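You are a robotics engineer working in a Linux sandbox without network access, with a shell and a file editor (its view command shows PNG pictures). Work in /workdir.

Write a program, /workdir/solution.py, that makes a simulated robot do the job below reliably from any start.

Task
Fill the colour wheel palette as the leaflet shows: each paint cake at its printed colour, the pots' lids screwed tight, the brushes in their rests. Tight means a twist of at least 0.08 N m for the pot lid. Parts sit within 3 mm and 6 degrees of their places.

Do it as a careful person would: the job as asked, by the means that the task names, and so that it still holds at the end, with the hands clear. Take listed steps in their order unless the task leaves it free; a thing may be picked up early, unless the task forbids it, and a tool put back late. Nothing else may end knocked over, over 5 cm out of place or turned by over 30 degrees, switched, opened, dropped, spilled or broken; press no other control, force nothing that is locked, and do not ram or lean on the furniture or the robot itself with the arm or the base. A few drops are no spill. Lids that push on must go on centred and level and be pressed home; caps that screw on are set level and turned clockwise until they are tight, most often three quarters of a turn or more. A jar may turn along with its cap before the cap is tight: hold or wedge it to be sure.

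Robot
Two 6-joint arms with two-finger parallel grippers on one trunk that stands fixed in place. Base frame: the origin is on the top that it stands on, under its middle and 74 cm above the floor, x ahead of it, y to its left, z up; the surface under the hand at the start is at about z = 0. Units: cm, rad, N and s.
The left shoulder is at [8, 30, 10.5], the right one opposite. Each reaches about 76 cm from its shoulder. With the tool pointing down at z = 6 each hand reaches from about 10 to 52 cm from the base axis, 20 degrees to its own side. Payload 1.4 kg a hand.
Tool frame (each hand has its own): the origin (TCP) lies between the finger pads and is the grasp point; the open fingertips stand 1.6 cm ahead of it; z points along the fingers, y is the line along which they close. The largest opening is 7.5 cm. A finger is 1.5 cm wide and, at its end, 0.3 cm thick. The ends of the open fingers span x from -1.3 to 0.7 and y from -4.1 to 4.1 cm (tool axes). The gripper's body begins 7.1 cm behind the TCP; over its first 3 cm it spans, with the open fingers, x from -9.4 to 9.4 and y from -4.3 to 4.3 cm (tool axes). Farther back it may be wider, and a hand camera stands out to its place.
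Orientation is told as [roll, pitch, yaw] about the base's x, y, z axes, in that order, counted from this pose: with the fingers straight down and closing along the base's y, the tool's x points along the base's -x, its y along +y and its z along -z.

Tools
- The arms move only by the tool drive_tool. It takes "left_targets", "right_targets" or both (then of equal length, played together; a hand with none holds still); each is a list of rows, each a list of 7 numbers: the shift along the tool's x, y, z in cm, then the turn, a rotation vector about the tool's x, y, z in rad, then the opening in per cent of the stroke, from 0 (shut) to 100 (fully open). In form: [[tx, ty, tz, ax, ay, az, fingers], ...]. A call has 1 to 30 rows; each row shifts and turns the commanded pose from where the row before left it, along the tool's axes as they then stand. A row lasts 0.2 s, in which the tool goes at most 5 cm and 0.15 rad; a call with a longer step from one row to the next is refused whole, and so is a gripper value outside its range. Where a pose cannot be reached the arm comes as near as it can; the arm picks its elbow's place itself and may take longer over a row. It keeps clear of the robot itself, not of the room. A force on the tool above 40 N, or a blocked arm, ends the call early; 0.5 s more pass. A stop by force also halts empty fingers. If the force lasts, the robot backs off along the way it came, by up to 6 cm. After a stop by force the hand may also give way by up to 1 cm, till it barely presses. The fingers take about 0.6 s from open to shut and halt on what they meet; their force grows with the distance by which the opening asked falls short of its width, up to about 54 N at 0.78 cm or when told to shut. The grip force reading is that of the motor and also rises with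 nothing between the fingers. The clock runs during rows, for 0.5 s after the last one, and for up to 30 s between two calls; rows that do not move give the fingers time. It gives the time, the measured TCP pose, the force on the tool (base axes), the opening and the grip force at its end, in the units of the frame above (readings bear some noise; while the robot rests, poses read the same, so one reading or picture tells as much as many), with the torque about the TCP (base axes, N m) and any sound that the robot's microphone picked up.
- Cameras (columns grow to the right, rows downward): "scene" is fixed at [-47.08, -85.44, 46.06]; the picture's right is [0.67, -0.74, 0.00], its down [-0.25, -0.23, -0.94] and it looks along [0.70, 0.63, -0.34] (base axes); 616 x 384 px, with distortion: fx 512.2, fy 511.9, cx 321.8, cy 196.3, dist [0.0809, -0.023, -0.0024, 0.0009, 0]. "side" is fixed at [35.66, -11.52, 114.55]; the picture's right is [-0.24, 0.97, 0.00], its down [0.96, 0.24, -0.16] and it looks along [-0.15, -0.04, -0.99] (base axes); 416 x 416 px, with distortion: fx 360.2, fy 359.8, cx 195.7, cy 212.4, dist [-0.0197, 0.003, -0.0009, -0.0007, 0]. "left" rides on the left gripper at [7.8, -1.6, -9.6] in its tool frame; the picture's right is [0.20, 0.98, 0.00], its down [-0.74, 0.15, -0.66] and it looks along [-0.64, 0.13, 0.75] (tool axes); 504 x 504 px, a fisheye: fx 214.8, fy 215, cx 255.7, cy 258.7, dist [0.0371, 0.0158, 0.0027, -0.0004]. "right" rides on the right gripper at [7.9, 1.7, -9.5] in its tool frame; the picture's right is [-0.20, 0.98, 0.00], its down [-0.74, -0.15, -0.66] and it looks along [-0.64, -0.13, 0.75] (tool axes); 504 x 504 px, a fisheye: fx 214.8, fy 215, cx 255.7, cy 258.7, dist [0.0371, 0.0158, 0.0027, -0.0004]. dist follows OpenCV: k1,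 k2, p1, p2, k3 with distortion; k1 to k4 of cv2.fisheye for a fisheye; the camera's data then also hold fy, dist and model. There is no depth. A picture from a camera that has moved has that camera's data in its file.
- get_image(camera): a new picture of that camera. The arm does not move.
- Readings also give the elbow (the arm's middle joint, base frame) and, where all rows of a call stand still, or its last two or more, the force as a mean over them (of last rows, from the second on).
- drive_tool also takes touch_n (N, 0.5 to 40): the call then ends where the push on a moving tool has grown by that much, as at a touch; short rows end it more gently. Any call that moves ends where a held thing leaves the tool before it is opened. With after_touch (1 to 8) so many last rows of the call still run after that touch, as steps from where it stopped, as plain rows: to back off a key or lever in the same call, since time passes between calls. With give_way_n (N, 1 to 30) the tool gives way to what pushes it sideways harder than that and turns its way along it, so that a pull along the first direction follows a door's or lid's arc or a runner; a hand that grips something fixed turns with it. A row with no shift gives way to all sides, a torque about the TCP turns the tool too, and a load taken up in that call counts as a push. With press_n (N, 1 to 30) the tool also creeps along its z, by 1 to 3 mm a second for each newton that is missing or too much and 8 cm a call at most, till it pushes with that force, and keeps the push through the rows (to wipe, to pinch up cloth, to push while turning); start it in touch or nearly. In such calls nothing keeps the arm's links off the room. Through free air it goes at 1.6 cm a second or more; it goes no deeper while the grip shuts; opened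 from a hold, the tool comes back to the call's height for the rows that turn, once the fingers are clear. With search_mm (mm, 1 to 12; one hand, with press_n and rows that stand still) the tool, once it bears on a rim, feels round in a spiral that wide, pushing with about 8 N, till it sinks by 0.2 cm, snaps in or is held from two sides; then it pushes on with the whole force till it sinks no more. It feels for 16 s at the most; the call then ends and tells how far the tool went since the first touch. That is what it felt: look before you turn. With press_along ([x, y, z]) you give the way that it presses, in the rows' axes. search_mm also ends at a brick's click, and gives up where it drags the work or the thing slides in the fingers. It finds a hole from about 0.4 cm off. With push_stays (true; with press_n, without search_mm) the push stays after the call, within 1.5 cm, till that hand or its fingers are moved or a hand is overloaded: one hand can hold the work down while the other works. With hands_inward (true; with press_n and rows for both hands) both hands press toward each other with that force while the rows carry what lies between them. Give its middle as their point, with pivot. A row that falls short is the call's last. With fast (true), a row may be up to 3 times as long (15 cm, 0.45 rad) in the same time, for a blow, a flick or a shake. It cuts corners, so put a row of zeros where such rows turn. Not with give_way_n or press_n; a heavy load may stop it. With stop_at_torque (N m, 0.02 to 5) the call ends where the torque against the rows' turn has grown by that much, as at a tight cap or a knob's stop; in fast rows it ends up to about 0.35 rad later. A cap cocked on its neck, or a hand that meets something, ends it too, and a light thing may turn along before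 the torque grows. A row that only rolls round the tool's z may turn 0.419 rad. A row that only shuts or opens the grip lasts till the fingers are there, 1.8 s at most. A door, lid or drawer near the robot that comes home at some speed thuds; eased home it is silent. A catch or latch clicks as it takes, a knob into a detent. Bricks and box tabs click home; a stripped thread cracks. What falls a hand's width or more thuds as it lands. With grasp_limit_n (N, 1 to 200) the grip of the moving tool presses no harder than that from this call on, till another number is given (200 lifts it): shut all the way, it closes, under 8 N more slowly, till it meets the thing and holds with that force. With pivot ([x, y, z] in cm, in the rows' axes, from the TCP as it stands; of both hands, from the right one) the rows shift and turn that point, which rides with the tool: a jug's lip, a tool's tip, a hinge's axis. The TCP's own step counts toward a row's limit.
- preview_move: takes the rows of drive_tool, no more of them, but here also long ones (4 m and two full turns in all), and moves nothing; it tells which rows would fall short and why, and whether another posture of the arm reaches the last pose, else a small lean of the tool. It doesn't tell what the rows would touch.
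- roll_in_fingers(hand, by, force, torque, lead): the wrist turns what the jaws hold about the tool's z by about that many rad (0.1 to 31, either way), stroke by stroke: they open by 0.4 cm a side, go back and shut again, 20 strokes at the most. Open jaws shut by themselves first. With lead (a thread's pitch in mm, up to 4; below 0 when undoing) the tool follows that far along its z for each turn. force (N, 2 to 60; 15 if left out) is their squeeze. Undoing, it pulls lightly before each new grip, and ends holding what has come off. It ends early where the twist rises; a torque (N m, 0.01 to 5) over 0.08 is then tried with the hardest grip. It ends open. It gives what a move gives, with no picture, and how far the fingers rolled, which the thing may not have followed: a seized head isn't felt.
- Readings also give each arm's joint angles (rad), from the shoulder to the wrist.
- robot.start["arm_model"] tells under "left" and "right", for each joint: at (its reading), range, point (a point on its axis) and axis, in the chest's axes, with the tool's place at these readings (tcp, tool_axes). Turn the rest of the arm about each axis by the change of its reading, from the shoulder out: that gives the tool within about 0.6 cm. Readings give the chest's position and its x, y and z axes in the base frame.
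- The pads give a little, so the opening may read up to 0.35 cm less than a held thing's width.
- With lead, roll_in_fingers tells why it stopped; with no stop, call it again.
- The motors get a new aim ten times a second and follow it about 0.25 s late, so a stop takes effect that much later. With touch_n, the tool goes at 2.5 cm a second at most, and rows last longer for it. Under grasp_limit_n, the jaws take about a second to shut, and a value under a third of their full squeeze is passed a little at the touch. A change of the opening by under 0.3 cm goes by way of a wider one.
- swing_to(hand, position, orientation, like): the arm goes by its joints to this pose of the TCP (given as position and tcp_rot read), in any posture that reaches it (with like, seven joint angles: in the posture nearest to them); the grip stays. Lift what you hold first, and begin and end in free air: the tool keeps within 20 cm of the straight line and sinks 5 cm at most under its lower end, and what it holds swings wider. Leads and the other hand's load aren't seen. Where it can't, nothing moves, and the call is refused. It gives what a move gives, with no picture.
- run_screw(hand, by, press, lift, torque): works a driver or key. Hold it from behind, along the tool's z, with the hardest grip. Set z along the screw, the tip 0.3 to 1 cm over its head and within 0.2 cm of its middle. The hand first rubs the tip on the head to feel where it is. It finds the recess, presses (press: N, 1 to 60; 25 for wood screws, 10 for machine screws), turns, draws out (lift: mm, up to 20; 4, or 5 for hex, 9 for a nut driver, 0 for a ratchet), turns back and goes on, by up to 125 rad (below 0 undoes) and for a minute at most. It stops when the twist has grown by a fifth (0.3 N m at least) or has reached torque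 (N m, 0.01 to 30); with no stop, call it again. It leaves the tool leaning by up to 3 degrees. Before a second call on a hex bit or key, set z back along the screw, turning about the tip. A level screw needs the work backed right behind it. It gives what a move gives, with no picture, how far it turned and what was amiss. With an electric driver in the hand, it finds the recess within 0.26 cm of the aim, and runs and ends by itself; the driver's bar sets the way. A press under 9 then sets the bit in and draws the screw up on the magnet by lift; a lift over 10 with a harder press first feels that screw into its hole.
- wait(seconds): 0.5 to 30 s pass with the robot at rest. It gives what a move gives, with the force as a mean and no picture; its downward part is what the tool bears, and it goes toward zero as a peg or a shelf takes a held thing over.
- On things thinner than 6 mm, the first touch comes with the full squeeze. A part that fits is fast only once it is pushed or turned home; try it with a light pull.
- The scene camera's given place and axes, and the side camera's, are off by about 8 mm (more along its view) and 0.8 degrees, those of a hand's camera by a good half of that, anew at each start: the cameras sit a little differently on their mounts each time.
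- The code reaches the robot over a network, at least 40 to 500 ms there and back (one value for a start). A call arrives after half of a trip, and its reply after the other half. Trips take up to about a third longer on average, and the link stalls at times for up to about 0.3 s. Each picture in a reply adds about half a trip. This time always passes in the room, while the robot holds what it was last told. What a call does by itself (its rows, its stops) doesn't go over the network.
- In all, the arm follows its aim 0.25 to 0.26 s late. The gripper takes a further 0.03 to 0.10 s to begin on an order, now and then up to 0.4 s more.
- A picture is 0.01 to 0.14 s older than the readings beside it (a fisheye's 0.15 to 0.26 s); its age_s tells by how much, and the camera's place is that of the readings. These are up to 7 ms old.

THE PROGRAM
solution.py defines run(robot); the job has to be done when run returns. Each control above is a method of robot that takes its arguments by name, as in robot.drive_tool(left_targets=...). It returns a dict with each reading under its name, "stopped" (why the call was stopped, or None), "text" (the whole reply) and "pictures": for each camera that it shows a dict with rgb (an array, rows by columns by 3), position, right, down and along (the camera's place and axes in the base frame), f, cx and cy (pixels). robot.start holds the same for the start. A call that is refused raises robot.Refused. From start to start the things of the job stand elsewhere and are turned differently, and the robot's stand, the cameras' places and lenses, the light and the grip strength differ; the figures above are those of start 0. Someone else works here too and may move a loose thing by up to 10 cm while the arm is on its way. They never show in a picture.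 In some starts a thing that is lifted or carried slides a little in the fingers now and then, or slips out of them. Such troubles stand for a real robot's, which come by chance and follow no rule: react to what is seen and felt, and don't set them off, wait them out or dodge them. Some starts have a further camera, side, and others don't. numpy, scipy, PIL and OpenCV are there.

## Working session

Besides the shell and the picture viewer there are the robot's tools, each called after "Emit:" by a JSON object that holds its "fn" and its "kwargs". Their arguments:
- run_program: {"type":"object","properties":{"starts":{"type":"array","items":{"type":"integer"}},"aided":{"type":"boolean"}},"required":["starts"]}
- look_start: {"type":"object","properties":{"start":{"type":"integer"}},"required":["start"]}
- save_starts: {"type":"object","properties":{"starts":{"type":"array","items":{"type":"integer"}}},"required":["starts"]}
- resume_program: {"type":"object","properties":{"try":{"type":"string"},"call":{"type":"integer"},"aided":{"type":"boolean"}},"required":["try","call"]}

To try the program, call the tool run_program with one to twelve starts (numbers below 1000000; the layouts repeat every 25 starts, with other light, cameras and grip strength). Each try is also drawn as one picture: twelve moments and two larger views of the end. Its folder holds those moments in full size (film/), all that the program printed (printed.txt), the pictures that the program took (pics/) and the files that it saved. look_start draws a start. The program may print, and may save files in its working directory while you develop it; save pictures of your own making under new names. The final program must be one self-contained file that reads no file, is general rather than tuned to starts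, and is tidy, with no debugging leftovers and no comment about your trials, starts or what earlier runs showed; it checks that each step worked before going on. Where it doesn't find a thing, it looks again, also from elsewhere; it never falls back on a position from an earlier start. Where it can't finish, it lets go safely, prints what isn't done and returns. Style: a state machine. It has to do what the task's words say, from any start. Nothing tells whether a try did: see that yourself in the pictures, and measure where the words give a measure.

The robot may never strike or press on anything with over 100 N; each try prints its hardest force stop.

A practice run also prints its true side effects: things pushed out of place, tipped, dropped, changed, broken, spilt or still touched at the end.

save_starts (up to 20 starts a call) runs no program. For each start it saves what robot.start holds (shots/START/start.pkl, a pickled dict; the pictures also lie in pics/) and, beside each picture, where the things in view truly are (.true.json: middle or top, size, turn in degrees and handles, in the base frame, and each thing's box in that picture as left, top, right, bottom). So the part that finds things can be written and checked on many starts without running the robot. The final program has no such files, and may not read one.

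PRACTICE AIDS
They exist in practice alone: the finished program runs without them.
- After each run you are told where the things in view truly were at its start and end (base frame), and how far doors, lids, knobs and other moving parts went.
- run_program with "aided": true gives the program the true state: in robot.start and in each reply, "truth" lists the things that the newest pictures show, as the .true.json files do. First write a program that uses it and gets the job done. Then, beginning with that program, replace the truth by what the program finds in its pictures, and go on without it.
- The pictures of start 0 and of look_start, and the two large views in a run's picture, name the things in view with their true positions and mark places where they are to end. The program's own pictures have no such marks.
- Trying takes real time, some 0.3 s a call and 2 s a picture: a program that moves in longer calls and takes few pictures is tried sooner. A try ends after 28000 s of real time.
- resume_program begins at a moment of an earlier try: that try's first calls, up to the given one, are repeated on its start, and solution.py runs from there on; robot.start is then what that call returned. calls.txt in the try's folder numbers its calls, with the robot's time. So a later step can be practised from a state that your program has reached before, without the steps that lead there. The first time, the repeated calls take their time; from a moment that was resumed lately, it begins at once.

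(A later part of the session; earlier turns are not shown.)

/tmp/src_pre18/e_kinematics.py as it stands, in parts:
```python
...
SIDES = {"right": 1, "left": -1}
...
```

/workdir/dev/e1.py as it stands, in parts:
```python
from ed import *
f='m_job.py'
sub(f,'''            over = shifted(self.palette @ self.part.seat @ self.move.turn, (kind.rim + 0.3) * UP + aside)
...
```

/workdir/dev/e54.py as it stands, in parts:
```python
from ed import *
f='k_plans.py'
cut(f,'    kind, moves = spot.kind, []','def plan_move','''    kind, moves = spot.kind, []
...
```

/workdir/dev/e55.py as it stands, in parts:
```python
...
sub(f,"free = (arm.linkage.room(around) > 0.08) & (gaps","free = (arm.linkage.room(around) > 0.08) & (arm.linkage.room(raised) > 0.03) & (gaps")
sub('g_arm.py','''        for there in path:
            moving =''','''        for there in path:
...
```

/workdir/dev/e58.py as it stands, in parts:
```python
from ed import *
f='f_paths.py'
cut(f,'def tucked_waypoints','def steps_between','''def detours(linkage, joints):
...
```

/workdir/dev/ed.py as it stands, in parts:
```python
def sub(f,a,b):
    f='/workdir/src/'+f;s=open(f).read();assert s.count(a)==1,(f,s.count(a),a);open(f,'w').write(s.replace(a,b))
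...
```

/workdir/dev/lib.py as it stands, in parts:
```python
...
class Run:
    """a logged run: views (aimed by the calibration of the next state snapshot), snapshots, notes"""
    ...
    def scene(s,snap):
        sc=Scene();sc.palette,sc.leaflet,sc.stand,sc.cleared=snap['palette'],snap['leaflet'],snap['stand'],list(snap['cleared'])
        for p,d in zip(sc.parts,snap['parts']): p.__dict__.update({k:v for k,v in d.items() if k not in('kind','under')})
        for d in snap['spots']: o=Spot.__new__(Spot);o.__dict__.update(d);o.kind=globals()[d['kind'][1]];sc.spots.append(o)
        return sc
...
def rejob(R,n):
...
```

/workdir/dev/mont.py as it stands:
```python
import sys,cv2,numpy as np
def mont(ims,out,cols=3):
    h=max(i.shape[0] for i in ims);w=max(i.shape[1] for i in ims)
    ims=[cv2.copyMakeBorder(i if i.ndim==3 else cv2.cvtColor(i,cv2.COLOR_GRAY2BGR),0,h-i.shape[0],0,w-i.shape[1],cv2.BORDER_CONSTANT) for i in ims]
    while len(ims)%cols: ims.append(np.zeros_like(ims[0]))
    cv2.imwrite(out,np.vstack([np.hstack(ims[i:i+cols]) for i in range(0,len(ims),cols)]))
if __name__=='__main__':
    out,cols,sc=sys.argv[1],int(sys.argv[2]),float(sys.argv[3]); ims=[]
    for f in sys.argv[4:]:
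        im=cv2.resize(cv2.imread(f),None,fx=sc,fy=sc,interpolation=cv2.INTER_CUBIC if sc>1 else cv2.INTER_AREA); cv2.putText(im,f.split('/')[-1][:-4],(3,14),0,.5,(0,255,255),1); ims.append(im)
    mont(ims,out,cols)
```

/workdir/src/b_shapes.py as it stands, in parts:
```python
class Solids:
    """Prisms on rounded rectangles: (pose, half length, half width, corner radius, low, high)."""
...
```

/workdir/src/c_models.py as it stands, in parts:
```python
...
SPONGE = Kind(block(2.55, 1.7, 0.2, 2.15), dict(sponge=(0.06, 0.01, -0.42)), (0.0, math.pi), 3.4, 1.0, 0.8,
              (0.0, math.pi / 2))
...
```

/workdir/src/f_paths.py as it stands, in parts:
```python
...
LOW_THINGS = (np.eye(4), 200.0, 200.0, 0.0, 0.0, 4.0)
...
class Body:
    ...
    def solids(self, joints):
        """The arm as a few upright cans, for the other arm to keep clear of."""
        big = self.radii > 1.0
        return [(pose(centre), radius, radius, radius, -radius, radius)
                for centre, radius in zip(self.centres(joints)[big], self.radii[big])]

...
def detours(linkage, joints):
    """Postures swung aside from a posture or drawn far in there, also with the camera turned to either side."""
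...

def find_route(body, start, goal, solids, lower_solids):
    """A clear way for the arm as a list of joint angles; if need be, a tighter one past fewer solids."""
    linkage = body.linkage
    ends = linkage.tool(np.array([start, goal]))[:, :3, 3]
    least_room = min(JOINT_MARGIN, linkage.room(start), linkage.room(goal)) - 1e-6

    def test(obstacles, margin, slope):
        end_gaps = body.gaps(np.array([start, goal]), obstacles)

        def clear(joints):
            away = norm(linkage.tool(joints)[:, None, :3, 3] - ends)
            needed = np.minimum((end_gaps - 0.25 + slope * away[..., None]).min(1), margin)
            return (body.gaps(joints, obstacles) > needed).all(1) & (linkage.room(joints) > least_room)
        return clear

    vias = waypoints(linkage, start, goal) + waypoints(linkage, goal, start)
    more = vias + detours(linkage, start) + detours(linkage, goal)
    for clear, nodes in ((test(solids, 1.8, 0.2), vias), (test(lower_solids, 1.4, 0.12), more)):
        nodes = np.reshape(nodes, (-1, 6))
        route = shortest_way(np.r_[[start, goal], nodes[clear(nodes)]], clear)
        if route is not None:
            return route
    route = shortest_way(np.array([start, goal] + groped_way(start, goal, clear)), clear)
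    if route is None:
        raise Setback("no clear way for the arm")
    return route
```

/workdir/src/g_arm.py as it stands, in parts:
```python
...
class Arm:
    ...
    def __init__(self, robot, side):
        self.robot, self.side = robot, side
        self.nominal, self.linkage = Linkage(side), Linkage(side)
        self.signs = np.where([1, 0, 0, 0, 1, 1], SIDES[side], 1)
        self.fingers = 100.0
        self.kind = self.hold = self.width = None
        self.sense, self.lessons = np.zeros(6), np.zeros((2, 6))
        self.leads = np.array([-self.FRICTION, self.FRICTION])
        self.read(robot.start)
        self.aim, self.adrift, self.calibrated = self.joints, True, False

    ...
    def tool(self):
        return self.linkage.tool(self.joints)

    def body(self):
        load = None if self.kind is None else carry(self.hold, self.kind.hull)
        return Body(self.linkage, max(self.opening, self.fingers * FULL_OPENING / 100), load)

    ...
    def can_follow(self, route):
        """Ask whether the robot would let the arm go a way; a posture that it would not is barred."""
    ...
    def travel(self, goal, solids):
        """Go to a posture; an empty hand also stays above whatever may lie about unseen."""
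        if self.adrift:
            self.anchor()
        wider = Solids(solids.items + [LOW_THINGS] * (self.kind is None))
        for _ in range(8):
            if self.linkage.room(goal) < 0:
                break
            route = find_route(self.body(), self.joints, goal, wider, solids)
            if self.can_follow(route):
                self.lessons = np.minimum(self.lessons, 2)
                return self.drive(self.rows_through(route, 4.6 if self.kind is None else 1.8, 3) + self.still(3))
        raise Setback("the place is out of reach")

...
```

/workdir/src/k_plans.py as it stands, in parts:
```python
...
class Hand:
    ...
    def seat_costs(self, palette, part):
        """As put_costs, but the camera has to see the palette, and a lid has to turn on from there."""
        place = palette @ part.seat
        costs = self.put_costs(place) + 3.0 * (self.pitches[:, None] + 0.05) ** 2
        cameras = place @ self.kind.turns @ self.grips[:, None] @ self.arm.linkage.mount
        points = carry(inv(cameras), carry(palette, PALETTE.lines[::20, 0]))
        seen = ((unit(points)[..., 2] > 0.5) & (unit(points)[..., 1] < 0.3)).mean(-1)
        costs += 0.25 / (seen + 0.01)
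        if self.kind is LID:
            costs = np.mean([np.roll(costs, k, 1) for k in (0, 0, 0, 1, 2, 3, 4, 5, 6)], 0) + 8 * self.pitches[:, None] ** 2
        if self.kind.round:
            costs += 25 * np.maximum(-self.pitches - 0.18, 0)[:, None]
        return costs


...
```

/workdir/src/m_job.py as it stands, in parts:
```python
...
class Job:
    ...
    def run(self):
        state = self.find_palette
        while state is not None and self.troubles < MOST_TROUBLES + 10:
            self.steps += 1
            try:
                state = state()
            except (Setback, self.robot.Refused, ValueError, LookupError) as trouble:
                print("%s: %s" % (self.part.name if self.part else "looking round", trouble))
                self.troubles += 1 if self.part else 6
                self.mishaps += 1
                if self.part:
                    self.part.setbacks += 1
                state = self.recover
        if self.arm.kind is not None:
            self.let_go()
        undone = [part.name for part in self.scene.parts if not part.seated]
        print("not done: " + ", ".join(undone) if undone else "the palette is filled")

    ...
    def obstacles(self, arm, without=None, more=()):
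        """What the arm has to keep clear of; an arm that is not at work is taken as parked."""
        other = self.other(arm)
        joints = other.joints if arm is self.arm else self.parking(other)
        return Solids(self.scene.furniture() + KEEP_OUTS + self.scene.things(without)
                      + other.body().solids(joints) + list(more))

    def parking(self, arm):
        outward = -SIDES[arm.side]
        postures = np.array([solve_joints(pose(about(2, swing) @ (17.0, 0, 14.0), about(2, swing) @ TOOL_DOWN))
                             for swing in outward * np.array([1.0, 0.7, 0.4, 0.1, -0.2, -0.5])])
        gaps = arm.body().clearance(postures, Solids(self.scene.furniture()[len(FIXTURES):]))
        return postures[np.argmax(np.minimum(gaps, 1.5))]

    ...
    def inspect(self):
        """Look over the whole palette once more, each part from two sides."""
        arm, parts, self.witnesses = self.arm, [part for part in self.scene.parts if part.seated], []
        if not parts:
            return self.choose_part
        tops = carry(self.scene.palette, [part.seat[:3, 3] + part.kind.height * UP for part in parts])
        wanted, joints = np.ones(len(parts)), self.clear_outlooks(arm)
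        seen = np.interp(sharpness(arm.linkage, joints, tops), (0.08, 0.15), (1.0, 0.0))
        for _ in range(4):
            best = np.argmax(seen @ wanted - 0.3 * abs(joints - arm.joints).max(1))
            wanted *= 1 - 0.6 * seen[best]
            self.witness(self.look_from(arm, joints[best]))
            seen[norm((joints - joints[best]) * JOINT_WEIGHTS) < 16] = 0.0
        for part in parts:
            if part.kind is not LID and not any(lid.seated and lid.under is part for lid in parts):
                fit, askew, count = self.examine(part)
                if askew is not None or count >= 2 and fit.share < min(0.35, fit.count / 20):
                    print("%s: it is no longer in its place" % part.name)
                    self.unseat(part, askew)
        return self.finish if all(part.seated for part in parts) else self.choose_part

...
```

```bash
cd /workdir/dev && python - <<'E'
from lib import *
P=[]
for d in sorted(glob.glob('/workdir/runs/019_start*')+glob.glob('/workdir/runs/02[01]_start*')):
    R=Run(d.split('/')[-1]);last=None
    for s in R.states:
        if s['name']=='grasp': P.append((int(d.split('start')[1])%25,s['snap']['spot']['kind'][1],*s['snap']['spot']['place'][:2,3]))
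    J=np.array([[v['joints'][0]*SIDES[v['side']],v['state']['name']=='search'] for v in R.V])
    print(d[-7:],'%.1f/%.1f'%(J[J[:,1]==1,0].min(initial=0),J[J[:,1]==0,0].min()),end='; ')
print()
print(sorted({(l,k,round(x),round(y)) for l,k,x,y in P if x<6},key=lambda t:t[2]))
print(SIDES)
E
```

```text
tart150 -1.2/-0.8; tart151 -1.2/-1.1; tart152 -2.2/-0.6; tart155 -0.9/-1.3; tart156 -1.1/-1.5; tart159 -2.1/-1.3; tart161 -1.1/-0.6; tart162 -1.3/-1.7; tart165 -2.1/-2.2; tart166 -2.2/-2.2; tart168 -1.0/-1.0; tart170 -1.1/-1.9; tart177 -2.1/-0.6; tart178 -2.1/-1.3; tart180 -1.6/-1.2; tart182 -1.6/-1.5; tart184 -2.2/-1.2; tart186 -1.1/-0.6; tart188 -1.3/-1.3; tart189 -0.8/-0.9; tart193 -1.0/-1.0; tart195 -2.1/-1.5; tart196 -2.1/-1.5; tart199 -2.1/-1.2; tart300 -1.9/-1.2; tart301 -1.5/-1.1; tart302 -1.4/-0.6; tart304 -1.6/-1.4; tart308 -1.9/-1.4; tart310 -1.6/-1.5; tart315 -2.3/-2.2; tart317 -2.1/-1.7; tart319 -1.8/-1.0; tart322 -1.4/-1.7; tart323 -1.9/-1.1; tart327 -2.1/-0.9; 
[(2, 'CAKE', -11, 2), (2, 'CAKE', -6, 16), (15, 'CAKE', -4, -36), (2, 'DISH', -3, -15), (2, 'DISH', -2, -15), (11, 'DISH', -1, -14), (11, 'DISH', -1, -15), (11, 'CAKE', 0, 12), (11, 'CAKE', 0, 11), (16, 'CAKE', 0, -43), (17, 'DISH', 0, -13), (16, 'CAKE', 1, -57), (2, 'CAKE', 2, 17), (2, 'CAKE', 2, 16), (15, 'CAKE', 3, -57), (14, 'DISH', 3, 15), (15, 'CAKE', 4, -57), (8, 'CAKE', 4, -10), (6, 'CAKE', 4, -14), (15, 'CAKE', 4, 11), (15, 'CAKE', 4, -44), (17, 'CAKE', 5, -48), (15, 'CAKE', 5, -44), (22, 'CAKE', 5, -43)]
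{'right': 1, 'left': -1}
```

```bash
cd /workdir/dev && python - <<'E'
from ed import *
sub('m_job.py',"return self.finish if all(part.seated for part in parts) else self.choose_part","return self.finish if all(part.seated for part in self.scene.parts) else self.choose_part")
sub('m_job.py',"self.troubles += 1 if self.part else 6","self.troubles += 6 if self.points is None else 1")
sub('k_plans.py',"""        if self.kind.round:
            costs += 25""","""        if self.kind is SPONGE:
            costs += 20 * np.maximum(self.pitches - 0.55, 0)[:, None]
        if self.kind.round:
            costs += 25""")
sub('f_paths.py','''def find_route(body, start, goal, solids, lower_solids):
    """A clear way for the arm as a list of joint angles; if need be, a tighter one past fewer solids."""''','''def find_route(body, start, goal, solids, lower_solids, trail):
    """A clear way for the arm as a list of joint angles.

    If need be it is a tighter one past fewer solids, which may lead back along the arm's trail.
    """''')
sub('f_paths.py',"more = vias + detours(linkage, start) + detours(linkage, goal)","more = vias + detours(linkage, start) + detours(linkage, goal) + trail")
sub('g_arm.py',"""            route = find_route(self.body(), self.joints, goal, wider, solids)
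            if self.can_follow(route):
                self.lessons = np.minimum(self.lessons, 2)
""","""            route = find_route(self.body(), self.joints, goal, wider, solids, self.trail)
            if self.can_follow(route):
                self.lessons, self.trail = np.minimum(self.lessons, 2), (self.trail + [self.joints] + route)[-24:]
""")
sub('g_arm.py',"self.aim, self.adrift, self.calibrated = self.joints, True, False","self.aim, self.adrift, self.calibrated, self.trail = self.joints, True, False, []")
E
cat > t81.py <<'E'
from lib import *
import time
for name,n0,n1 in (('021_start327',96,102),('021_start315',None,202)):
  R=Run(name)
  if n0 is None: n0=[s['n'] for s in R.states if s['name'] in('search','reach') and s['n']<n1][-1]
  job=rejob(R,n1);goal=job.arm.joints;a=job.arm
  j0=rejob(R,n0);b=j0.arms[a.side];j0.arm=b;S=j0.obstacles(b);t=time.time()
  try: route=find_route(b.body(),b.joints,goal,Solids(S.items+[LOW_THINGS]),S,[])
  except Setback as e: print('in fails');continue
  print(name,n0,'in',round(time.time()-t,1),[b.linkage.tool(q)[:3,3].round().tolist() for q in [b.joints]+route])
  S=job.obstacles(a)
  for tr in ([],[b.joints]+route):
    t=time.time()
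    try: r=find_route(a.body(),a.joints,job.parking(a),Solids(S.items+[LOW_THINGS]),S,tr);print(' out',len(r),round(time.time()-t,1))
    except Setback: print(' out fails',round(time.time()-t,1))
E
python t81.py; grep -h "verdict brush" ../runs/021_start327/trace.txt | cut -c1-140; cat t77.py
```

```text
in fails
021_start315 198 in 2.1 [[-0.0, -14.0, 12.0], [8.0, -10.0, 15.0], [3.0, 9.0, 24.0], [-14.0, 22.0, 24.0], [-15.0, 8.0, 10.0]]
 out fails 13.6
 out 3 3.3
616 1089    verdict brush 0.70 0.57 1 None
643 1125    verdict brush 0.71 0.59 1 None
842 1479    verdict brush 0.00 0.00 3 ('0.00', array([-0.241, -0.079,  0.   ,  0.   ,  0.   ,  0.002]))
842 1479    verdict brush 0.00 0.00 3 ('0.00', array([-0.267, -0.118,  0.   ,  0.   ,  0.   ,  0.002]))
860 1501    verdict brush 0.82 0.66 1 None
888 1528    verdict brush 0.93 0.71 1 None
900 1543    verdict brush 0.88 0.63 3 None
900 1543    verdict brush 0.87 0.67 2 None
from lib import *
from t60 import strip,mkv
D=pickle.load(open('brush4.pkl','rb'))
for key,g in itertools.groupby(D,lambda d:(d['run'][-3:],d['id'])):
    g=list(g);V=[mkv(d) for d in g];P=g[0]['P'];bl=Solids(g[-1]['bl'])
    one=[between(P,fit_seated([v],BRUSH,P,bl).place)[0] for v in V]
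    I=[v for v,d in zip(V,g) if d['state']=='inspect'];f=fit_seated(I,BRUSH,P,bl)
    print(key,' '.join('%s%5.2f'%(d['state'][0],o) for d,o in zip(g,one)),' | all inspect %.2f share %.2f merit %.2f'%(between(P,f.place)[0],f.share,f.merit))
```

```bash
cd /workdir && cat src/a_head.py src/b_shapes.py src/d_vision.py
```

```text
"""Fill the colour wheel palette as its leaflet shows."""
import copy
import itertools
import math
import re

import cv2
import numpy as np
from scipy.optimize import least_squares, linear_sum_assignment
from scipy.sparse.csgraph import dijkstra
from scipy.spatial.transform import Rotation

# ------------------------------------------------------------------ geometry (cm, rad)

UP = np.array([0.0, 0.0, 1.0])
TOOL_DOWN = np.diag([-1.0, 1.0, -1.0])


def turn(vector):
    return Rotation.from_rotvec(vector).as_matrix()


def turn_of(matrix):
    return Rotation.from_matrix(matrix).as_rotvec()


def about(axis, angle):
    """Rotation matrices about a coordinate axis, for any array of angles."""
    angle = np.asarray(angle, float)
    i, j = (axis + 1) % 3, (axis + 2) % 3
    m = np.zeros(angle.shape + (3, 3))
    m[..., axis, axis] = 1.0
    m[..., i, i] = m[..., j, j] = np.cos(angle)
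    m[..., j, i] = np.sin(angle)
    m[..., i, j] = -m[..., j, i]
    return m


def pose(position=(0.0, 0.0, 0.0), rotation=None):
    position = np.asarray(position, float)
    rotation = np.eye(3) if rotation is None else rotation
    m = np.zeros(np.broadcast_shapes(position.shape[:-1], rotation.shape[:-2]) + (4, 4))
    m[..., :3, :3], m[..., :3, 3], m[..., 3, 3] = rotation, position, 1.0
    return m


def flat(x, y, z=0.0, yaw=0.0):
    return pose((x, y, z), about(2, yaw))


def inv(m):
    return np.linalg.inv(m)


def carry(m, points):
    """Points of a pose's frame, in the frame that the pose is given in."""
    moved = np.asarray(points, float) @ np.swapaxes(m[..., :3, :3], -1, -2)
    return moved + (m[:3, 3] if m.ndim == 2 else m[..., None, :3, 3])


def shifted(m, shift):
    m = m.copy()
    m[..., :3, 3] += shift
    return m


def nudged(m, step):
    """A pose moved by a shift and a turn along its own axes."""
    return m @ pose(step[:3], turn(step[3:]))


def between(a, b):
    """The step that takes pose a to pose b."""
    m = inv(a) @ b
    return np.r_[m[:3, 3], turn_of(m[:3, :3])]


def yaw_of(m):
    return math.atan2(m[1, 0] - m[0, 1], m[0, 0] + m[1, 1])


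def level(m, height):
    """A pose set upright at a height, with its x pointing the same way as seen from above."""
    return flat(*m[:2, 3], height, math.atan2(m[1, 0], m[0, 0]))


def tilt_of(m):
    return math.acos(np.clip(m[2, 2], -1.0, 1.0))


def wrapped(angle, period=2 * math.pi):
    return (angle + period / 2) % period - period / 2


def norm(v):
    return np.linalg.norm(v, axis=-1)


def unit(v):
    return v / (norm(v)[..., None] + 1e-12)


class Solids:
    """Prisms on rounded rectangles: (pose, half length, half width, corner radius, low, high)."""

    def __init__(self, items=()):
        self.items = list(items)
        sizes = np.array([item[1:] for item in self.items], float).reshape(-1, 5)
        frames = np.array([item[0] @ flat(0, 0, (item[4] + item[5]) / 2) for item in self.items])
        self.frames = frames.reshape(-1, 4, 4)
        self.half = np.c_[sizes[:, :2], (sizes[:, 4] - sizes[:, 3]) / 2]
        self.corner = sizes[:, 2]

    def gap_to(self, k, points):
        """Signed distance of points from the k-th solid."""
        local = np.abs((points - self.frames[k, :3, 3]) @ self.frames[k, :3, :3]) - self.half[k]
        x, y, z = local[..., 0] + self.corner[k], local[..., 1] + self.corner[k], local[..., 2]
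        side = (np.hypot(np.maximum(x, 0), np.maximum(y, 0))
                + np.minimum(np.maximum(x, y), 0) - self.corner[k])
        return np.hypot(np.maximum(side, 0), np.maximum(z, 0)) + np.minimum(np.maximum(side, z), 0)

    def gap(self, points, limit=8.0):
        """Distance of points from the nearest solid, told up to the limit."""
        listed = points.reshape(-1, 3)
        x, y, z = listed.T.copy()
        gaps = np.full(len(listed), limit)
        for k, frame in enumerate(self.frames):
            middle, reach = frame[:3, 3], np.abs(frame[:3, :3]) @ self.half[k] + limit
            near = np.flatnonzero((abs(x - middle[0]) < reach[0]) & (abs(y - middle[1]) < reach[1])
                                  & (abs(z - middle[2]) < reach[2]))
            if len(near):
                gaps[near] = np.minimum(gaps[near], self.gap_to(k, listed[near]))
        return gaps.reshape(points.shape[:-1])

    def hide(self, eye, points, margin=0.12):
        """Which points lie behind a solid, seen from the eye."""
        hidden = np.zeros(len(points), bool)
        far = norm(points - eye)
        rays = unit(points - eye)
        for k, frame in enumerate(self.frames):
            reach = norm(self.half[k]) + margin
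            nearest = rays @ (frame[:3, 3] - eye)
            miss = norm(eye + rays * nearest[:, None] - frame[:3, 3])
            first, last = np.maximum(nearest - reach, 0), np.minimum(nearest + reach, far - 0.25)
            some = np.flatnonzero((miss < reach) & (first < last) & ~hidden)
            if len(some):
                steps = np.linspace(first[some], last[some], min(int(reach * 5) + 3, 60)).T
                hidden[some] = self.gap_to(k, eye + rays[some, None] * steps[..., None]).min(1) < margin
        return hidden


def outline(a, b, corner, spacing=0.35):
    """Points round a rounded rectangle, with their outward normals."""
    points, normals = [], []
    arc = max(1, round(corner * math.pi / 2 / spacing))
    for quarter in range(4):
        ahead, aside = (a, b) if quarter % 2 == 0 else (b, a)
        spin = about(2, quarter * math.pi / 2)
        count = round(2 * (aside - corner) / spacing)
        for t in (np.arange(count) + 0.5) / max(count, 1):
            points.append(spin @ (ahead, (2 * t - 1) * (aside - corner), 0))
            normals.append(spin[:, 0])
        for angle in (np.arange(arc) + 0.5) / arc * math.pi / 2:
            normal = np.array([math.cos(angle), math.sin(angle), 0])
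            points.append(spin @ ((ahead - corner, aside - corner, 0) + corner * normal))
            normals.append(spin @ normal)
    return np.array(points), np.array(normals)


# How an edge looks: 1 or -1 if it is lighter or darker inside, and whether the thing's colour is inside and outside.
CONTOUR, CREASE, PALE, PAINT = (0, 1, 0), (0, 1, 1), (1, 0, 0), (-1, 1, 0)


class Shape:
    """The edges that a thing shows, and the room that it takes.

    An edge is a row of five vectors: a point; the direction; the side on which the thing lies, as long
    as the thing is wide there; its look; and the normal of a face that has to be turned to the eye, if any.
    """

    def __init__(self, look=CONTOUR):
        self.look = look
        self.lines = np.zeros((0, 5, 3))
        self.walls, self.solids = [], []

    def add(self, points, along, inward, facing=(0, 0, 0), look=None):
        rows = np.broadcast_arrays(points, along, inward, self.look if look is None else look, facing)
        self.lines = np.concatenate([self.lines, np.stack(rows, -2).reshape(-1, 5, 3)])
        return self

    def top(self, a, b, corner, z, at=(0, 0), inward=1.0, spacing=0.25):
        points, normals = outline(a, b, corner, spacing)
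        return self.add(points + (*at, z), np.cross(UP, normals), -inward * normals)

    def foot(self, a, b, corner, z, look=CONTOUR):
        points, normals = outline(a, b, corner, 0.25)
        return self.add(points + (0, 0, z), np.cross(UP, normals), UP / 3 if look is PALE else UP, normals, look)

    def underside(self, a, b, corner, look=None):
        points, normals = outline(a, b, corner, 0.25)
        return self.add(points, np.cross(UP, normals), -normals, -UP, look)

    def rim(self, a, b, corner, wall, z, at=(0, 0)):
        self.top(a, b, corner, z, at, -wall, 0.5)
        return self.top(a + wall, b + wall, corner + wall, z, at, wall, 0.5)

    def wall(self, a, b, corner, low, high):
        self.walls.append((*outline(a, b, corner, 0.05), np.arange(low + 0.2, high - 0.1, 0.25)))
        return self

    def solid(self, a, b, corner, low, high, frame=None):
        self.solids.append((np.eye(4) if frame is None else frame, a, b, corner, low, high))
        return self

    def solids_at(self, place):
        return [(place @ item[0],) + item[1:] for item in self.solids]

    def edges(self, eye):
        """The edges that show from the eye, which is given in the thing's frame."""
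        facing = self.lines[:, 4]
        rows = self.lines[((unit(eye - self.lines[:, 0]) * facing).sum(1) > 0.1) | ~facing.any(1), :4]
        if self.look is PALE:
            return rows
        near_side = (rows[:, 2, 2] == 0) & ((unit(eye - rows[:, 0]) * rows[:, 2]).sum(1) < -0.15)
        rows[near_side & (rows[:, 3, 1] > 0), 3] = CREASE
        rows = [rows]
        for points, normals, heights in self.walls:
            seen = ((eye - points) * normals).sum(1) > 0
            for k in np.flatnonzero(seen != np.roll(seen, 1)):
                inward = unit(np.cross(UP, eye - points[k]))
                inward *= -np.sign(inward @ points[k])
                rows.append([(points[k] + z * UP, UP, inward, CONTOUR) for z in heights])
        rows = np.concatenate(rows)
        if len(self.solids) > 1 or eye[2] < self.solids[0][5]:
            rows = rows[~Solids(self.solids).hide(eye, rows[:, 0], -0.1)]
        return rows


class Spindle(Shape):
    """A thin round thing along x, given by (x, radius) pairs, with marks across it."""

    def __init__(self, profile, marks):
        super().__init__()
        self.profile, self.marks = np.array(profile), marks

    def radius(self, x):
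        return np.interp(x, *self.profile.T)

    def edges(self, eye):
        axis, rows = np.array([1.0, 0, 0]), []
        toward = unit(eye * (0, 1, 1))
        across = np.cross(axis, toward)
        for x in np.arange(self.profile[0, 0] + 0.3, self.profile[-1, 0] - 0.3, 0.35):
            slope = (self.radius(x + 0.1) - self.radius(x - 0.1)) / 0.2
            rows += [(x * axis + s * self.radius(x) * across, axis + s * slope * across, -s * across, CONTOUR)
                     for s in (1, -1)]
        for x, side in self.marks:
            for angle in np.linspace(-0.7, 0.7, 7):
                c, s = math.cos(angle), math.sin(angle)
                rows.append((x * axis + self.radius(x) * (c * toward + s * across),
                             c * across - s * toward, side * axis, CONTOUR))
        return np.array(rows)


# ------------------------------------------------------------------ pictures

class View:
    """A picture of a hand's camera, with the poses of the camera and the tool."""

    def __init__(self, picture, side, linkage, joints, opening):
        self.side, self.joints, self.opening = side, joints, opening
        self.aim(linkage)
        self.focal = np.array([picture["f"], picture["fy"]], float)
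        self.middle = np.array([picture["cx"], picture["cy"]], float)
        self.dist = np.asarray(picture["dist"], float)
        self.rgb = cv2.GaussianBlur(np.asarray(picture["rgb"], np.float32), (0, 0), 0.7)

    def aim(self, linkage):
        self.tool = linkage.tool(self.joints)
        self.camera = self.tool @ linkage.mount

    @property
    def eye(self):
        return self.camera[:3, 3]

    def pixels(self, points):
        local = (points - self.eye) @ self.camera[:3, :3]
        off = np.hypot(local[..., 0], local[..., 1]) + 1e-9
        angle = np.minimum(np.arctan2(off, local[..., 2]), 1.6)
        bent = angle * np.polyval(np.r_[self.dist[::-1], 1.0], angle ** 2)
        return self.middle + self.focal * local[..., :2] * (bent / off)[..., None]

    def colours(self, pixels):
        listed = np.asarray(pixels, np.float32).reshape(-1, 2)
        padded = np.resize(listed, (math.ceil(len(listed) / 512) or 1, 512, 2))
        found = cv2.remap(self.rgb, padded, None, cv2.INTER_CUBIC)
        return np.maximum(found.reshape(-1, 3)[:len(listed)], 0).reshape(pixels.shape[:-1] + (3,))

    def shows(self, points, margin=0.15):
        """Which points lie in the picture and, unless no margin is given, not behind the hand."""
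        framed, into_tool = in_frame(self.camera, points), inv(self.tool)
        if margin is None:
            return framed
        return framed & past_hand(carry(into_tool, self.eye), carry(into_tool, points), self.opening, margin)

    def moved(self, change):
        """The same picture, with the camera's pose corrected."""
        view = copy.copy(self)
        view.tool, view.camera = change @ self.tool, change @ self.camera
        return view


def in_frame(camera, points):
    return unit(points - camera[:3, 3]) @ camera[:3, 2] > math.cos(1.05)


def past_hand(eye, points, opening, margin):
    """Which points the hand leaves in sight; all is given in the tool's frame."""
    rays, inner = points - eye, opening / 2 - margin
    shown = np.ones(points.shape[:-1], bool)
    for axis, level in ((0, FINGER_FRONT + margin), (1, inner), (1, -inner)):
        share = (level - eye[axis]) / np.where(rays[..., axis] == 0, 1e-9, rays[..., axis])
        x, y, z = np.moveaxis(eye + rays * share[..., None], -1, 0)
        finger = ((x < FINGER_FRONT + margin + 0.01) & (z < FINGER_END + margin)
                  & (x > np.interp(z, *FINGER_BACK) - margin) & (abs(y) > inner - 0.01)
                  & (abs(y) < inner + np.interp(z, *FINGER_THICK) + 2 * margin))
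        body = (axis == 0) & (z < -4.0) & (abs(y) < 8.5)
        shown &= ~((finger | body) & (share > 0) & (share < 1))
    return shown


class Fit:
    """A pose found in a picture, with the share and number of its edges that the picture bears out.

    merit also tells how strong and how near these edges are, and how likely the pose was.
    """

    def __init__(self, place, share=0.0, count=0.0, merit=0.0):
        self.place, self.share, self.count, self.merit = place, share, count, merit

    @property
    def evidence(self):
        """What speaks for the pose less what speaks against it, to compare poses that show other edges."""
        shown = self.count / (self.share + 1e-6)
        return self.merit * (shown + 5) - 0.33 * shown


def best_of(fits):
    return max(fits, key=lambda fit: fit.merit)


def edge_lines(view, place, rows):
    """Where model edges lie in a picture: pixels, inward normals, and how well the picture can show each."""
    points = carry(place, rows[:, 0])
    pixels = view.pixels(points)
    along, inward = [view.pixels(carry(place, rows[:, 0] + 0.02 * rows[:, k])) - pixels for k in (1, 2)]
    normal = unit(along)[..., ::-1] * (1, -1)
    width = (inward * normal).sum(-1) / 0.02
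    weight = np.minimum(abs(width) / 2.0, 1.0) ** 2 * (1 - 0.6 * rows[:, 3, 2])
    return pixels, normal * np.sign(width)[..., None], weight


def edge_candidates(view, pixels, normal, looks, reach):
    """Steps in colour across each model edge: their distances, and how much they are like that edge."""
    sign, inside, outside = looks.T[..., None]
    offsets = np.arange(-reach - 3, reach + 3.1, 0.5)
    line = pixels[:, None] + offsets[:, None] * normal[:, None]
    colour = sum(view.colours(line + s * normal[:, None, ::-1] * (1, -1)) for s in (-1.2, 0, 1.2)) / 3
    change = colour[:, 5:-3] - colour[:, 3:-5]
    lighter = change.mean(2)
    tint = 1.2 * inside * norm(change - lighter[..., None])
    step = np.hypot(lighter, tint)
    fitting = np.where(lighter * sign >= 0, 1.0, np.clip(3 * tint / (step + 1e-6) - 0.8, 0.15, 1.0) * inside)
    before, here, after = step[:, :-2], step[:, 1:-1], step[:, 2:]
    contrast = here / (colour[:, 5:-5].mean(2) / 2 + colour.mean((1, 2))[:, None] / 2 + 20) * (1.7 - 0.7 * (inside - outside))
    peak = (here > before) & (here >= after) & (contrast > 0.02)
    distance = offsets[5:-5] + 0.25 * (before - after) / np.minimum(before - 2 * here + after, -1e-6)
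    strength = peak * np.minimum(contrast / 0.11, 1.0) * fitting[:, 1:-1]
    if inside.any():
        own = unit(np.median(colour[inside[:, 0] > 0, -4:], axis=(0, 1)) + 10)
        alike = np.exp(-(norm(unit(colour + 10) - own) / 0.2) ** 2)
        strength *= (0.25 + 0.75 * alike[:, 9:-1]) ** inside * alike[:, 1:-9] ** (2 * outside)
    return np.where(peak, distance, 0.0), strength


def edge_evidence(view, shape, place, blockers, reach, margin):
    """For each edge in sight: how its pixel moves with the pose, its weight, and the steps in colour near it."""
    rows = shape.edges(carry(inv(place), view.eye))
    points = carry(place, rows[:, 0])
    shown = view.shows(points, margin)
    if blockers is not None:
        shown &= ~blockers.hide(view.eye, points)
    if shown.sum() < 10:
        return None
    rows, points = rows[shown], points[shown]
    pixels, normal, weight = edge_lines(view, place, rows)
    slope = np.stack([((view.pixels(points + 0.01 * axis) - pixels) * normal).sum(1) / 0.01
                      for axis in place[:3, :3].T], 1)
    return (np.c_[slope, np.cross(rows[:, 0], slope)], weight,
            *edge_candidates(view, pixels, normal, rows[:, 3], math.ceil(reach)))


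def fit_shape(views, shape, start, slack, blockers=None, reach=6.0, prior=None, margin=0.15):
    """Move a shape from its start till its edges lie on those of one or more pictures.

    slack tells how far it may well be off the prior pose, along and about its own axes.
    """
    prior = start if prior is None else prior
    stiffness = np.diag(1.0 / np.square(slack))
    place, scales = start, [reach * 0.6 ** k for k in range(6) if reach * 0.6 ** k > 2.2] + [2.0, 2.0]
    for scale in scales:
        evidence = [edge_evidence(view, shape, place, blockers, scale, margin) for view in np.atleast_1d(views)]
        if not any(evidence):
            return Fit(start)
        jacobian, weight, distance, strength = map(np.concatenate, zip(*filter(None, evidence)))
        astray, step = between(prior, place), np.zeros(6)
        for width in scale * np.array([0.7, 0.55, 0.45, 0.4]):
            left = distance - (jacobian @ step)[:, None]
            liking = strength * np.exp(-0.5 * (left / width) ** 2)
            best = liking.argmax(1), np.arange(len(left))
            left, liking = left.T[best], liking.T[best]
            weighted = jacobian.T * liking * weight / width ** 2
            hessian = weighted @ jacobian + stiffness
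            step += np.linalg.solve(hessian, weighted @ left - stiffness @ (astray + step))
        place = nudged(place, step)
    good = weight @ ((abs(left) < 0.9) & (liking > 0.05))
    unlikely = np.square(between(prior, place) / slack).sum()
    return Fit(place, good / (weight.sum() + 1e-6), good, (weight @ liking - 0.3 * unlikely) / (weight.sum() + 5))


def edge_steps(view, shape, starts, blockers=None, margin=0.15):
    """For many like poses: the step in colour across each edge, how well it shows, and its pixel."""
    middle = starts[len(starts) // 2]
    rows = shape.edges(carry(inv(middle), view.eye))
    if blockers is not None:
        rows = rows[~blockers.hide(view.eye, carry(middle, rows[:, 0]))]
    rows = rows[::max(1, len(rows) // 200)]
    pixels, normal, weight = edge_lines(view, starts, rows)
    inside, outside = view.colours(pixels + 1.3 * normal), view.colours(pixels - 1.3 * normal)
    change = (inside - outside) / ((inside + outside).mean(-1, keepdims=True) / 2 + 20)
    step = np.clip(np.where(rows[:, 3, 1], norm(change) / 2, change.mean(-1)) / 0.15, -0.5, 1)
    return step, weight * view.shows(carry(starts, rows[:, 0]), margin), pixels


def likeliest(views, shape, starts, blockers=None, keep=3, margin=0.15):
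    """Of many like poses, those few that lay a shape's edges on the strongest steps in colour."""
    steps = [edge_steps(view, shape, starts, blockers, margin) for view in np.atleast_1d(views)]
    step, shown, pixels = [np.concatenate(part, 1) for part in zip(*steps)]
    score = (step * shown).sum(1) / (shown.sum(1) + 0.2 * shown.shape[1] + 1)
    chosen = []
    for k in np.argsort(-score):
        if all(norm(pixels[k] - pixels[j]).sum() > 3 * shown.shape[1] for j in chosen):
            chosen.append(k)
            if len(chosen) == keep:
                break
    return starts[chosen]


def best_fit(views, shape, starts, slack, blockers=None, reach=6.0, keep=3, prior=None, margin=0.15):
    return best_of(fit_shape(views, shape, start, slack, blockers, reach, prior, margin)
                   for start in likeliest(views, shape, starts, blockers, keep, margin))


def spread_round(place, **ranges):
    """Poses on a grid about a pose: x, y, z, yaw and so on, each as (farthest, step) in its axes."""
    axes = []
    for name in ("x", "y", "z", "roll", "pitch", "yaw"):
        farthest, step = ranges.get(name, (0, 1))
        axes.append(step * np.arange(-round(farthest / step), round(farthest / step) + 1))
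    grid = np.array(list(itertools.product(*axes)), float)
    return place @ pose(grid[:, :3], turn(grid[:, 3:]))
```

```bash
cd /workdir && cat src/e_kinematics.py src/h_finding.py
```

```text
# ------------------------------------------------------------------ the arms' geometry

SIDES = {"right": 1, "left": -1}
SHOULDER, UPPER_ARM, FOREARM, FOREARM_BEND = (2.066, 0.0, 10.435), 26.422, 25.158, -0.2408
WRIST, HAND = 7.347, (4.404, 0.0, 16.66)
JOINT_WEIGHTS = np.array([35.0, 35.0, 30.0, 18.0, 14.0, 7.0])


def link_frames(joints):
    """Frames of the upper arm, forearm, wrist and tool, seen from the arm's foot."""
    q = np.moveaxis(np.asarray(joints, float), -1, 0)
    upper = pose(rotation=about(2, q[0])) @ pose(SHOULDER, about(1, q[1]))
    fore = upper @ pose(UPPER_ARM * UP, about(1, q[2] + FOREARM_BEND))
    wrist = fore @ pose(FOREARM * UP, about(1, q[3] - FOREARM_BEND))
    return upper, fore, wrist, wrist @ pose(WRIST * UP, about(0, q[4]) @ about(2, q[5])) @ pose(HAND)


def solve_joints(tool):
    """Joint angles, elbow up, for tool poses seen from the arm's foot; nan where out of reach."""
    knuckle = tool[..., :3, 3] - tool[..., :3, :3] @ np.array(HAND)
    swing = np.arctan2(knuckle[..., 1], knuckle[..., 0])
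    m = about(2, -swing) @ tool[..., :3, :3]
    lean = np.arctan2(m[..., 0, 2], m[..., 2, 2]) % (2 * math.pi)
    out = norm(knuckle[..., :2]) - SHOULDER[0] - WRIST * np.sin(lean)
    up = knuckle[..., 2] - SHOULDER[2] - WRIST * np.cos(lean)
    cosine = (out ** 2 + up ** 2 - UPPER_ARM ** 2 - FOREARM ** 2) / (2 * UPPER_ARM * FOREARM)
    bend = np.arccos(np.where(abs(cosine) <= 1, cosine, np.nan))
    lift = np.arctan2(out, up) - np.arctan2(FOREARM * np.sin(bend), UPPER_ARM + FOREARM * np.cos(bend))
    elbow = bend - FOREARM_BEND
    return np.stack([swing, lift, elbow, lean - lift - elbow, -np.arcsin(np.clip(m[..., 1, 2], -1, 1)),
                     np.arctan2(m[..., 1, 0], m[..., 1, 1])], -1)


class Linkage:
    """An arm as it truly stands: its readings are off by what the pictures show."""

    DOUBT = np.r_[[0.025] * 6, [0.3] * 3, [0.012] * 3, [0.008] * 3]

    def __init__(self, side):
        sign = SIDES[side]
        self.foot = flat(6.0, -30.0 * sign)
        self.low = np.array([-2.58 if sign > 0 else -3.01, -1.53, 0.04, -1.53, -1.53, -2.05])
        self.high = np.array([3.01 if sign > 0 else 2.58, 2.05, 3.05, 1.53, 1.53, 2.05])
        self.lens = pose((7.8, 1.64 * sign, -9.65),
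                         turn((-0.515, -0.633, 1.69) if sign > 0 else (-0.599, -0.488, 1.304)))
        self.barred, self.shunned = [], []
        self.set_errors(np.zeros(len(self.DOUBT)))

    def set_errors(self, errors):
        """Offsets of the joints, of the foot, and of the camera's bearing."""
        self.errors, self.offsets = errors, errors[:6]
        self.base = nudged(self.foot, errors[6:12])
        self.mount = pose(rotation=turn(errors[12:])) @ self.lens

    def frames(self, joints):
        return [self.base @ frame for frame in link_frames(joints + self.offsets)]

    def tool(self, joints):
        return self.frames(joints)[-1]

    def joints(self, tool):
        return solve_joints(inv(self.base) @ tool) - self.offsets

    def room(self, joints):
        """How far the joints are from a stop, the arm's own axis or a barred posture; below zero if out of reach."""
        leans = np.cumsum(joints[..., 1:4], -1) + (0.0, FOREARM_BEND, 0.0)
        outward = np.sin(leans) @ (UPPER_ARM, FOREARM, WRIST) + SHOULDER[0]
        stops = np.minimum(joints - self.low, self.high - joints).min(-1)
        for posture in self.barred:
            stops = np.minimum(stops, (norm((joints - posture) * JOINT_WEIGHTS) - 2.5) / 20.0)
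        return np.nan_to_num(np.minimum(stops, (outward - 4.0) / 20.0), nan=-1.0)

    def dislike(self, joints):
        """How near the joints are to postures in which something went wrong."""
        return sum((np.exp(-(norm((joints - posture) * JOINT_WEIGHTS) / 6.0) ** 2) for posture in self.shunned),
                   np.zeros(joints.shape[:-1]))


class Sighting:
    """Some points of the palette, and where the camera saw them at some joint readings."""

    def __init__(self, view, place):
        points = PALETTE.edges(carry(inv(place), view.eye))[:, 0]
        points = points[view.shows(carry(place, points))]
        chosen = [points[0]]
        for _ in range(7):
            chosen.append(points[norm(points[:, None] - np.array(chosen)).min(1).argmax()])
        self.side, self.joints, self.points = view.side, view.joints, np.array(chosen)
        self.rays = unit(carry(inv(view.camera) @ place, self.points))

    def misfit(self, linkage, place):
        camera = linkage.tool(self.joints) @ linkage.mount
        return unit(carry(inv(camera) @ place, self.points)) - self.rays


def calibrate(linkages, sightings, palette, moves):
    """Set the arms' errors so that all sightings agree; the palette was moved before those listed.

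    Gives the misfit that is left, in pixels, and the palette's last pose.
    """
    count = len(Linkage.DOUBT)
    spells = np.searchsorted(sorted(moves), np.arange(len(sightings)), "right")

    def misfit(values):
        for k, side in enumerate(SIDES):
            linkages[side].set_errors(values[k * count:(k + 1) * count] * Linkage.DOUBT)
        places = [flat(x, y, 0.0, yaw) for x, y, yaw in values[2 * count:].reshape(-1, 3)]
        seen = np.array([s.misfit(linkages[s.side], places[k]) for s, k in zip(sightings, spells)]) / 0.004
        tamed = seen / (1 + np.square(seen).mean((1, 2), keepdims=True)) ** 0.25
        return np.r_[tamed.ravel(), values[:2 * count]]

    start = np.r_[np.zeros(2 * count), np.tile([*palette[:2, 3], yaw_of(palette)], len(moves) + 1)]
    values = least_squares(misfit, start, max_nfev=25, xtol=1e-4, ftol=1e-4).x
    left = math.sqrt(3 * np.square(misfit(values)[:-2 * count]).mean())
    return left, flat(values[-3], values[-2], 0.0, values[-1])


def explain(linkages, sightings, palette, moves):
    """Calibrate; where the sightings disagree, see whether a move of the palette between two explains it."""
    left, place = calibrate(linkages, sightings, palette, moves)
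    if left > 1.3:
        less, move = min((calibrate(linkages, sightings, palette, moves + [k])[0], k)
                         for k in range(1, len(sightings)) if k not in moves)
        if less < 0.65 * left:
            moves.append(move)
        left, place = calibrate(linkages, sightings, palette, moves)
    return left, place


def find_lens(views, lens):
    """The camera's true place on the hand, from the outline of the open fingers."""
    found = []
    for view in views:
        shape = finger_shape(view.opening)
        start = view.camera @ inv(lens)
        starts = spread_round(start, x=(1.2, 0.2), y=(1.2, 0.15), z=(1.2, 0.3))
        best = best_fit(view, shape, starts, [0.5] * 3 + [0.004] * 3, reach=5.0, margin=None)
        found.append((best.share, between(lens, inv(best.place) @ view.camera)))
    good = max(share for share, _ in found) - 0.15
    return nudged(lens, np.median([step for share, step in found if share >= good], axis=0))


# ------------------------------------------------------------------ finding the palette and the leaflet

class Overhead:
    """A picture redrawn as from above, for things at one height."""

    STEP = 0.2

    def __init__(self, view, height, coarsest=0.3):
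        steps = np.arange(-50, 50, self.STEP)
        rough = view.eye * (1, 1, 0) + np.stack(np.meshgrid(steps[::10], steps[::10], [height]), -1)[:, :, 0]
        seen = rough[self.usable(view, rough, coarsest)]
        low, high = (seen.min(0) - 3, seen.max(0) + 3) if len(seen) else (view.eye - 6, view.eye + 6)
        axes = [np.arange(low[k], high[k], self.STEP) for k in (0, 1)]
        self.points = np.stack(np.meshgrid(*axes, [height]), -1)[:, :, 0]
        self.shown = self.usable(view, self.points, coarsest)
        self.rgb = cv2.remap(view.rgb, view.pixels(self.points).astype(np.float32), None, cv2.INTER_LINEAR)

    @staticmethod
    def usable(view, points, coarsest):
        return view.shows(points) & (grain(view.eye, points) < coarsest)

    def offsets(self, reach):
        """A square of offsets as complex numbers, to draw a pattern on."""
        steps = self.STEP * np.arange(-round(reach / self.STEP), round(reach / self.STEP) + 1)
        return steps + 1j * steps[:, None]

    @staticmethod
    def match(field, pattern):
        """The mean of a complex field times a pattern, round each point."""
        pattern = pattern / abs(pattern).sum()
        (a, b), (c, d) = [[cv2.filter2D(part.astype(np.float32), -1, piece.astype(np.float32))
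                           for piece in (pattern.real, pattern.imag)] for part in (field.real, field.imag)]
        return a - d + 1j * (b + c)

    def peaks(self, score, least, apart, most):
        size = 2 * round(apart / self.STEP) + 1
        score = np.where(self.shown, score, 0).astype(np.float32)
        found = np.argwhere((score >= cv2.dilate(score, np.ones((size, size)))) & (score > least))
        return sorted(map(tuple, found), key=lambda at: -score[at])[:most]


def grain(eye, points):
    """The cm of table that a pixel covers."""
    rays = points - eye
    far = norm(rays)
    return far / 215 / np.sqrt(np.maximum(-rays[..., 2] / far, 1e-3))


PALETTE_SLACK = [2.0, 2.0, 1.0, 0.06, 0.06, 0.08]


def is_palette(fit):
    return fit.share > 0.55 and fit.count > 60


def search_palette(view, blockers=None):
    """Find the palette anywhere in a picture, by the hues that go round its wheel; the camera may lean."""
    above = Overhead(view, BOARD_TOP)
    hue = above.rgb @ np.exp(2j * math.pi * np.arange(3) / 3) / (above.rgb.sum(-1) + 30) * above.shown
    offsets = above.offsets(4.6)
    score = above.match(hue, np.conj(offsets) / (abs(offsets) + 1e-6) * (abs(abs(offsets) - 3.85) < 0.7))
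    for at in above.peaks(abs(score), 0.05, 4.0, 2):
        wheel, fits = flat(*above.points[at], -np.angle(score[at]) - 0.1), []
        for leans, depths in (({}, (0.0,)), (dict(roll=(0.08, 0.08), pitch=(0.08, 0.08)), (0.1, -0.1, 0.0, 0.2, -0.2))):
            for depth in depths:
                middle = shifted(wheel, depth * (wheel[:3, 3] - view.eye))
                starts = spread_round(middle, x=(0.9, 0.45), y=(0.9, 0.45), yaw=(0.28, 0.04), **leans)
                fits.append(best_fit(view, PALETTE, starts @ flat(*-WHEEL, -BOARD_TOP), PALETTE_SLACK, blockers, 9.0))
                if is_palette(fits[-1]) and fits[-1].share > 0.7:
                    return fits[-1]
        if is_palette(best_of(fits)):
            return best_of(fits)
    return None


def follow_palette(view, place, blockers=None):
    """Find the palette near where it was, or else anywhere in the picture."""
    fit = fit_shape(view, PALETTE, place, PALETTE_SLACK, blockers, 6.0)
    if fit.share < 0.72:
        starts = spread_round(place, x=(2.4, 0.3), y=(2.4, 0.3), yaw=(0.06, 0.03))
        fit = best_of([fit, best_fit(view, PALETTE, starts, PALETTE_SLACK, blockers, 9.0)])
    stayed = norm(between(place, fit.place) * (1, 1, 1, 15, 15, 15)) < 0.6 and fit.share > 0.42 and fit.count > 45
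    return fit if is_palette(fit) or stayed else search_palette(view, blockers)


def behind_palette(palette):
    """The middle of the palette's far edge, with y pointing away from the robot."""
    away = flat(0, 0, 0, 0.0 if palette[:2, 1] @ palette[:2, 3] > 0 else math.pi)
    return palette @ away @ flat(0, BOARD_HALF[1])


def search_leaflet(views, palette, farthest):
    """Find the leaflet that stands behind the palette; all pictures have their say."""
    place = behind_palette(palette) @ flat(0, 5.0)
    for ranges in (dict(x=(12, 6), y=(farthest, 0.25), yaw=(0.14, 0.02)), dict(x=(24, 0.25)),
                   dict(x=(0.6, 0.2), y=(0.6, 0.2), yaw=(0.03, 0.01))):
        starts = spread_round(place, **ranges)
        steps, shown = np.concatenate([edge_steps(view, LEAFLET, starts)[:2] for view in views], -1)
        score = (steps * shown).sum(1) / (shown.sum(1) + 60)
        place = starts[score.argmax()]
    return place if score.max() > 0.55 else None
```

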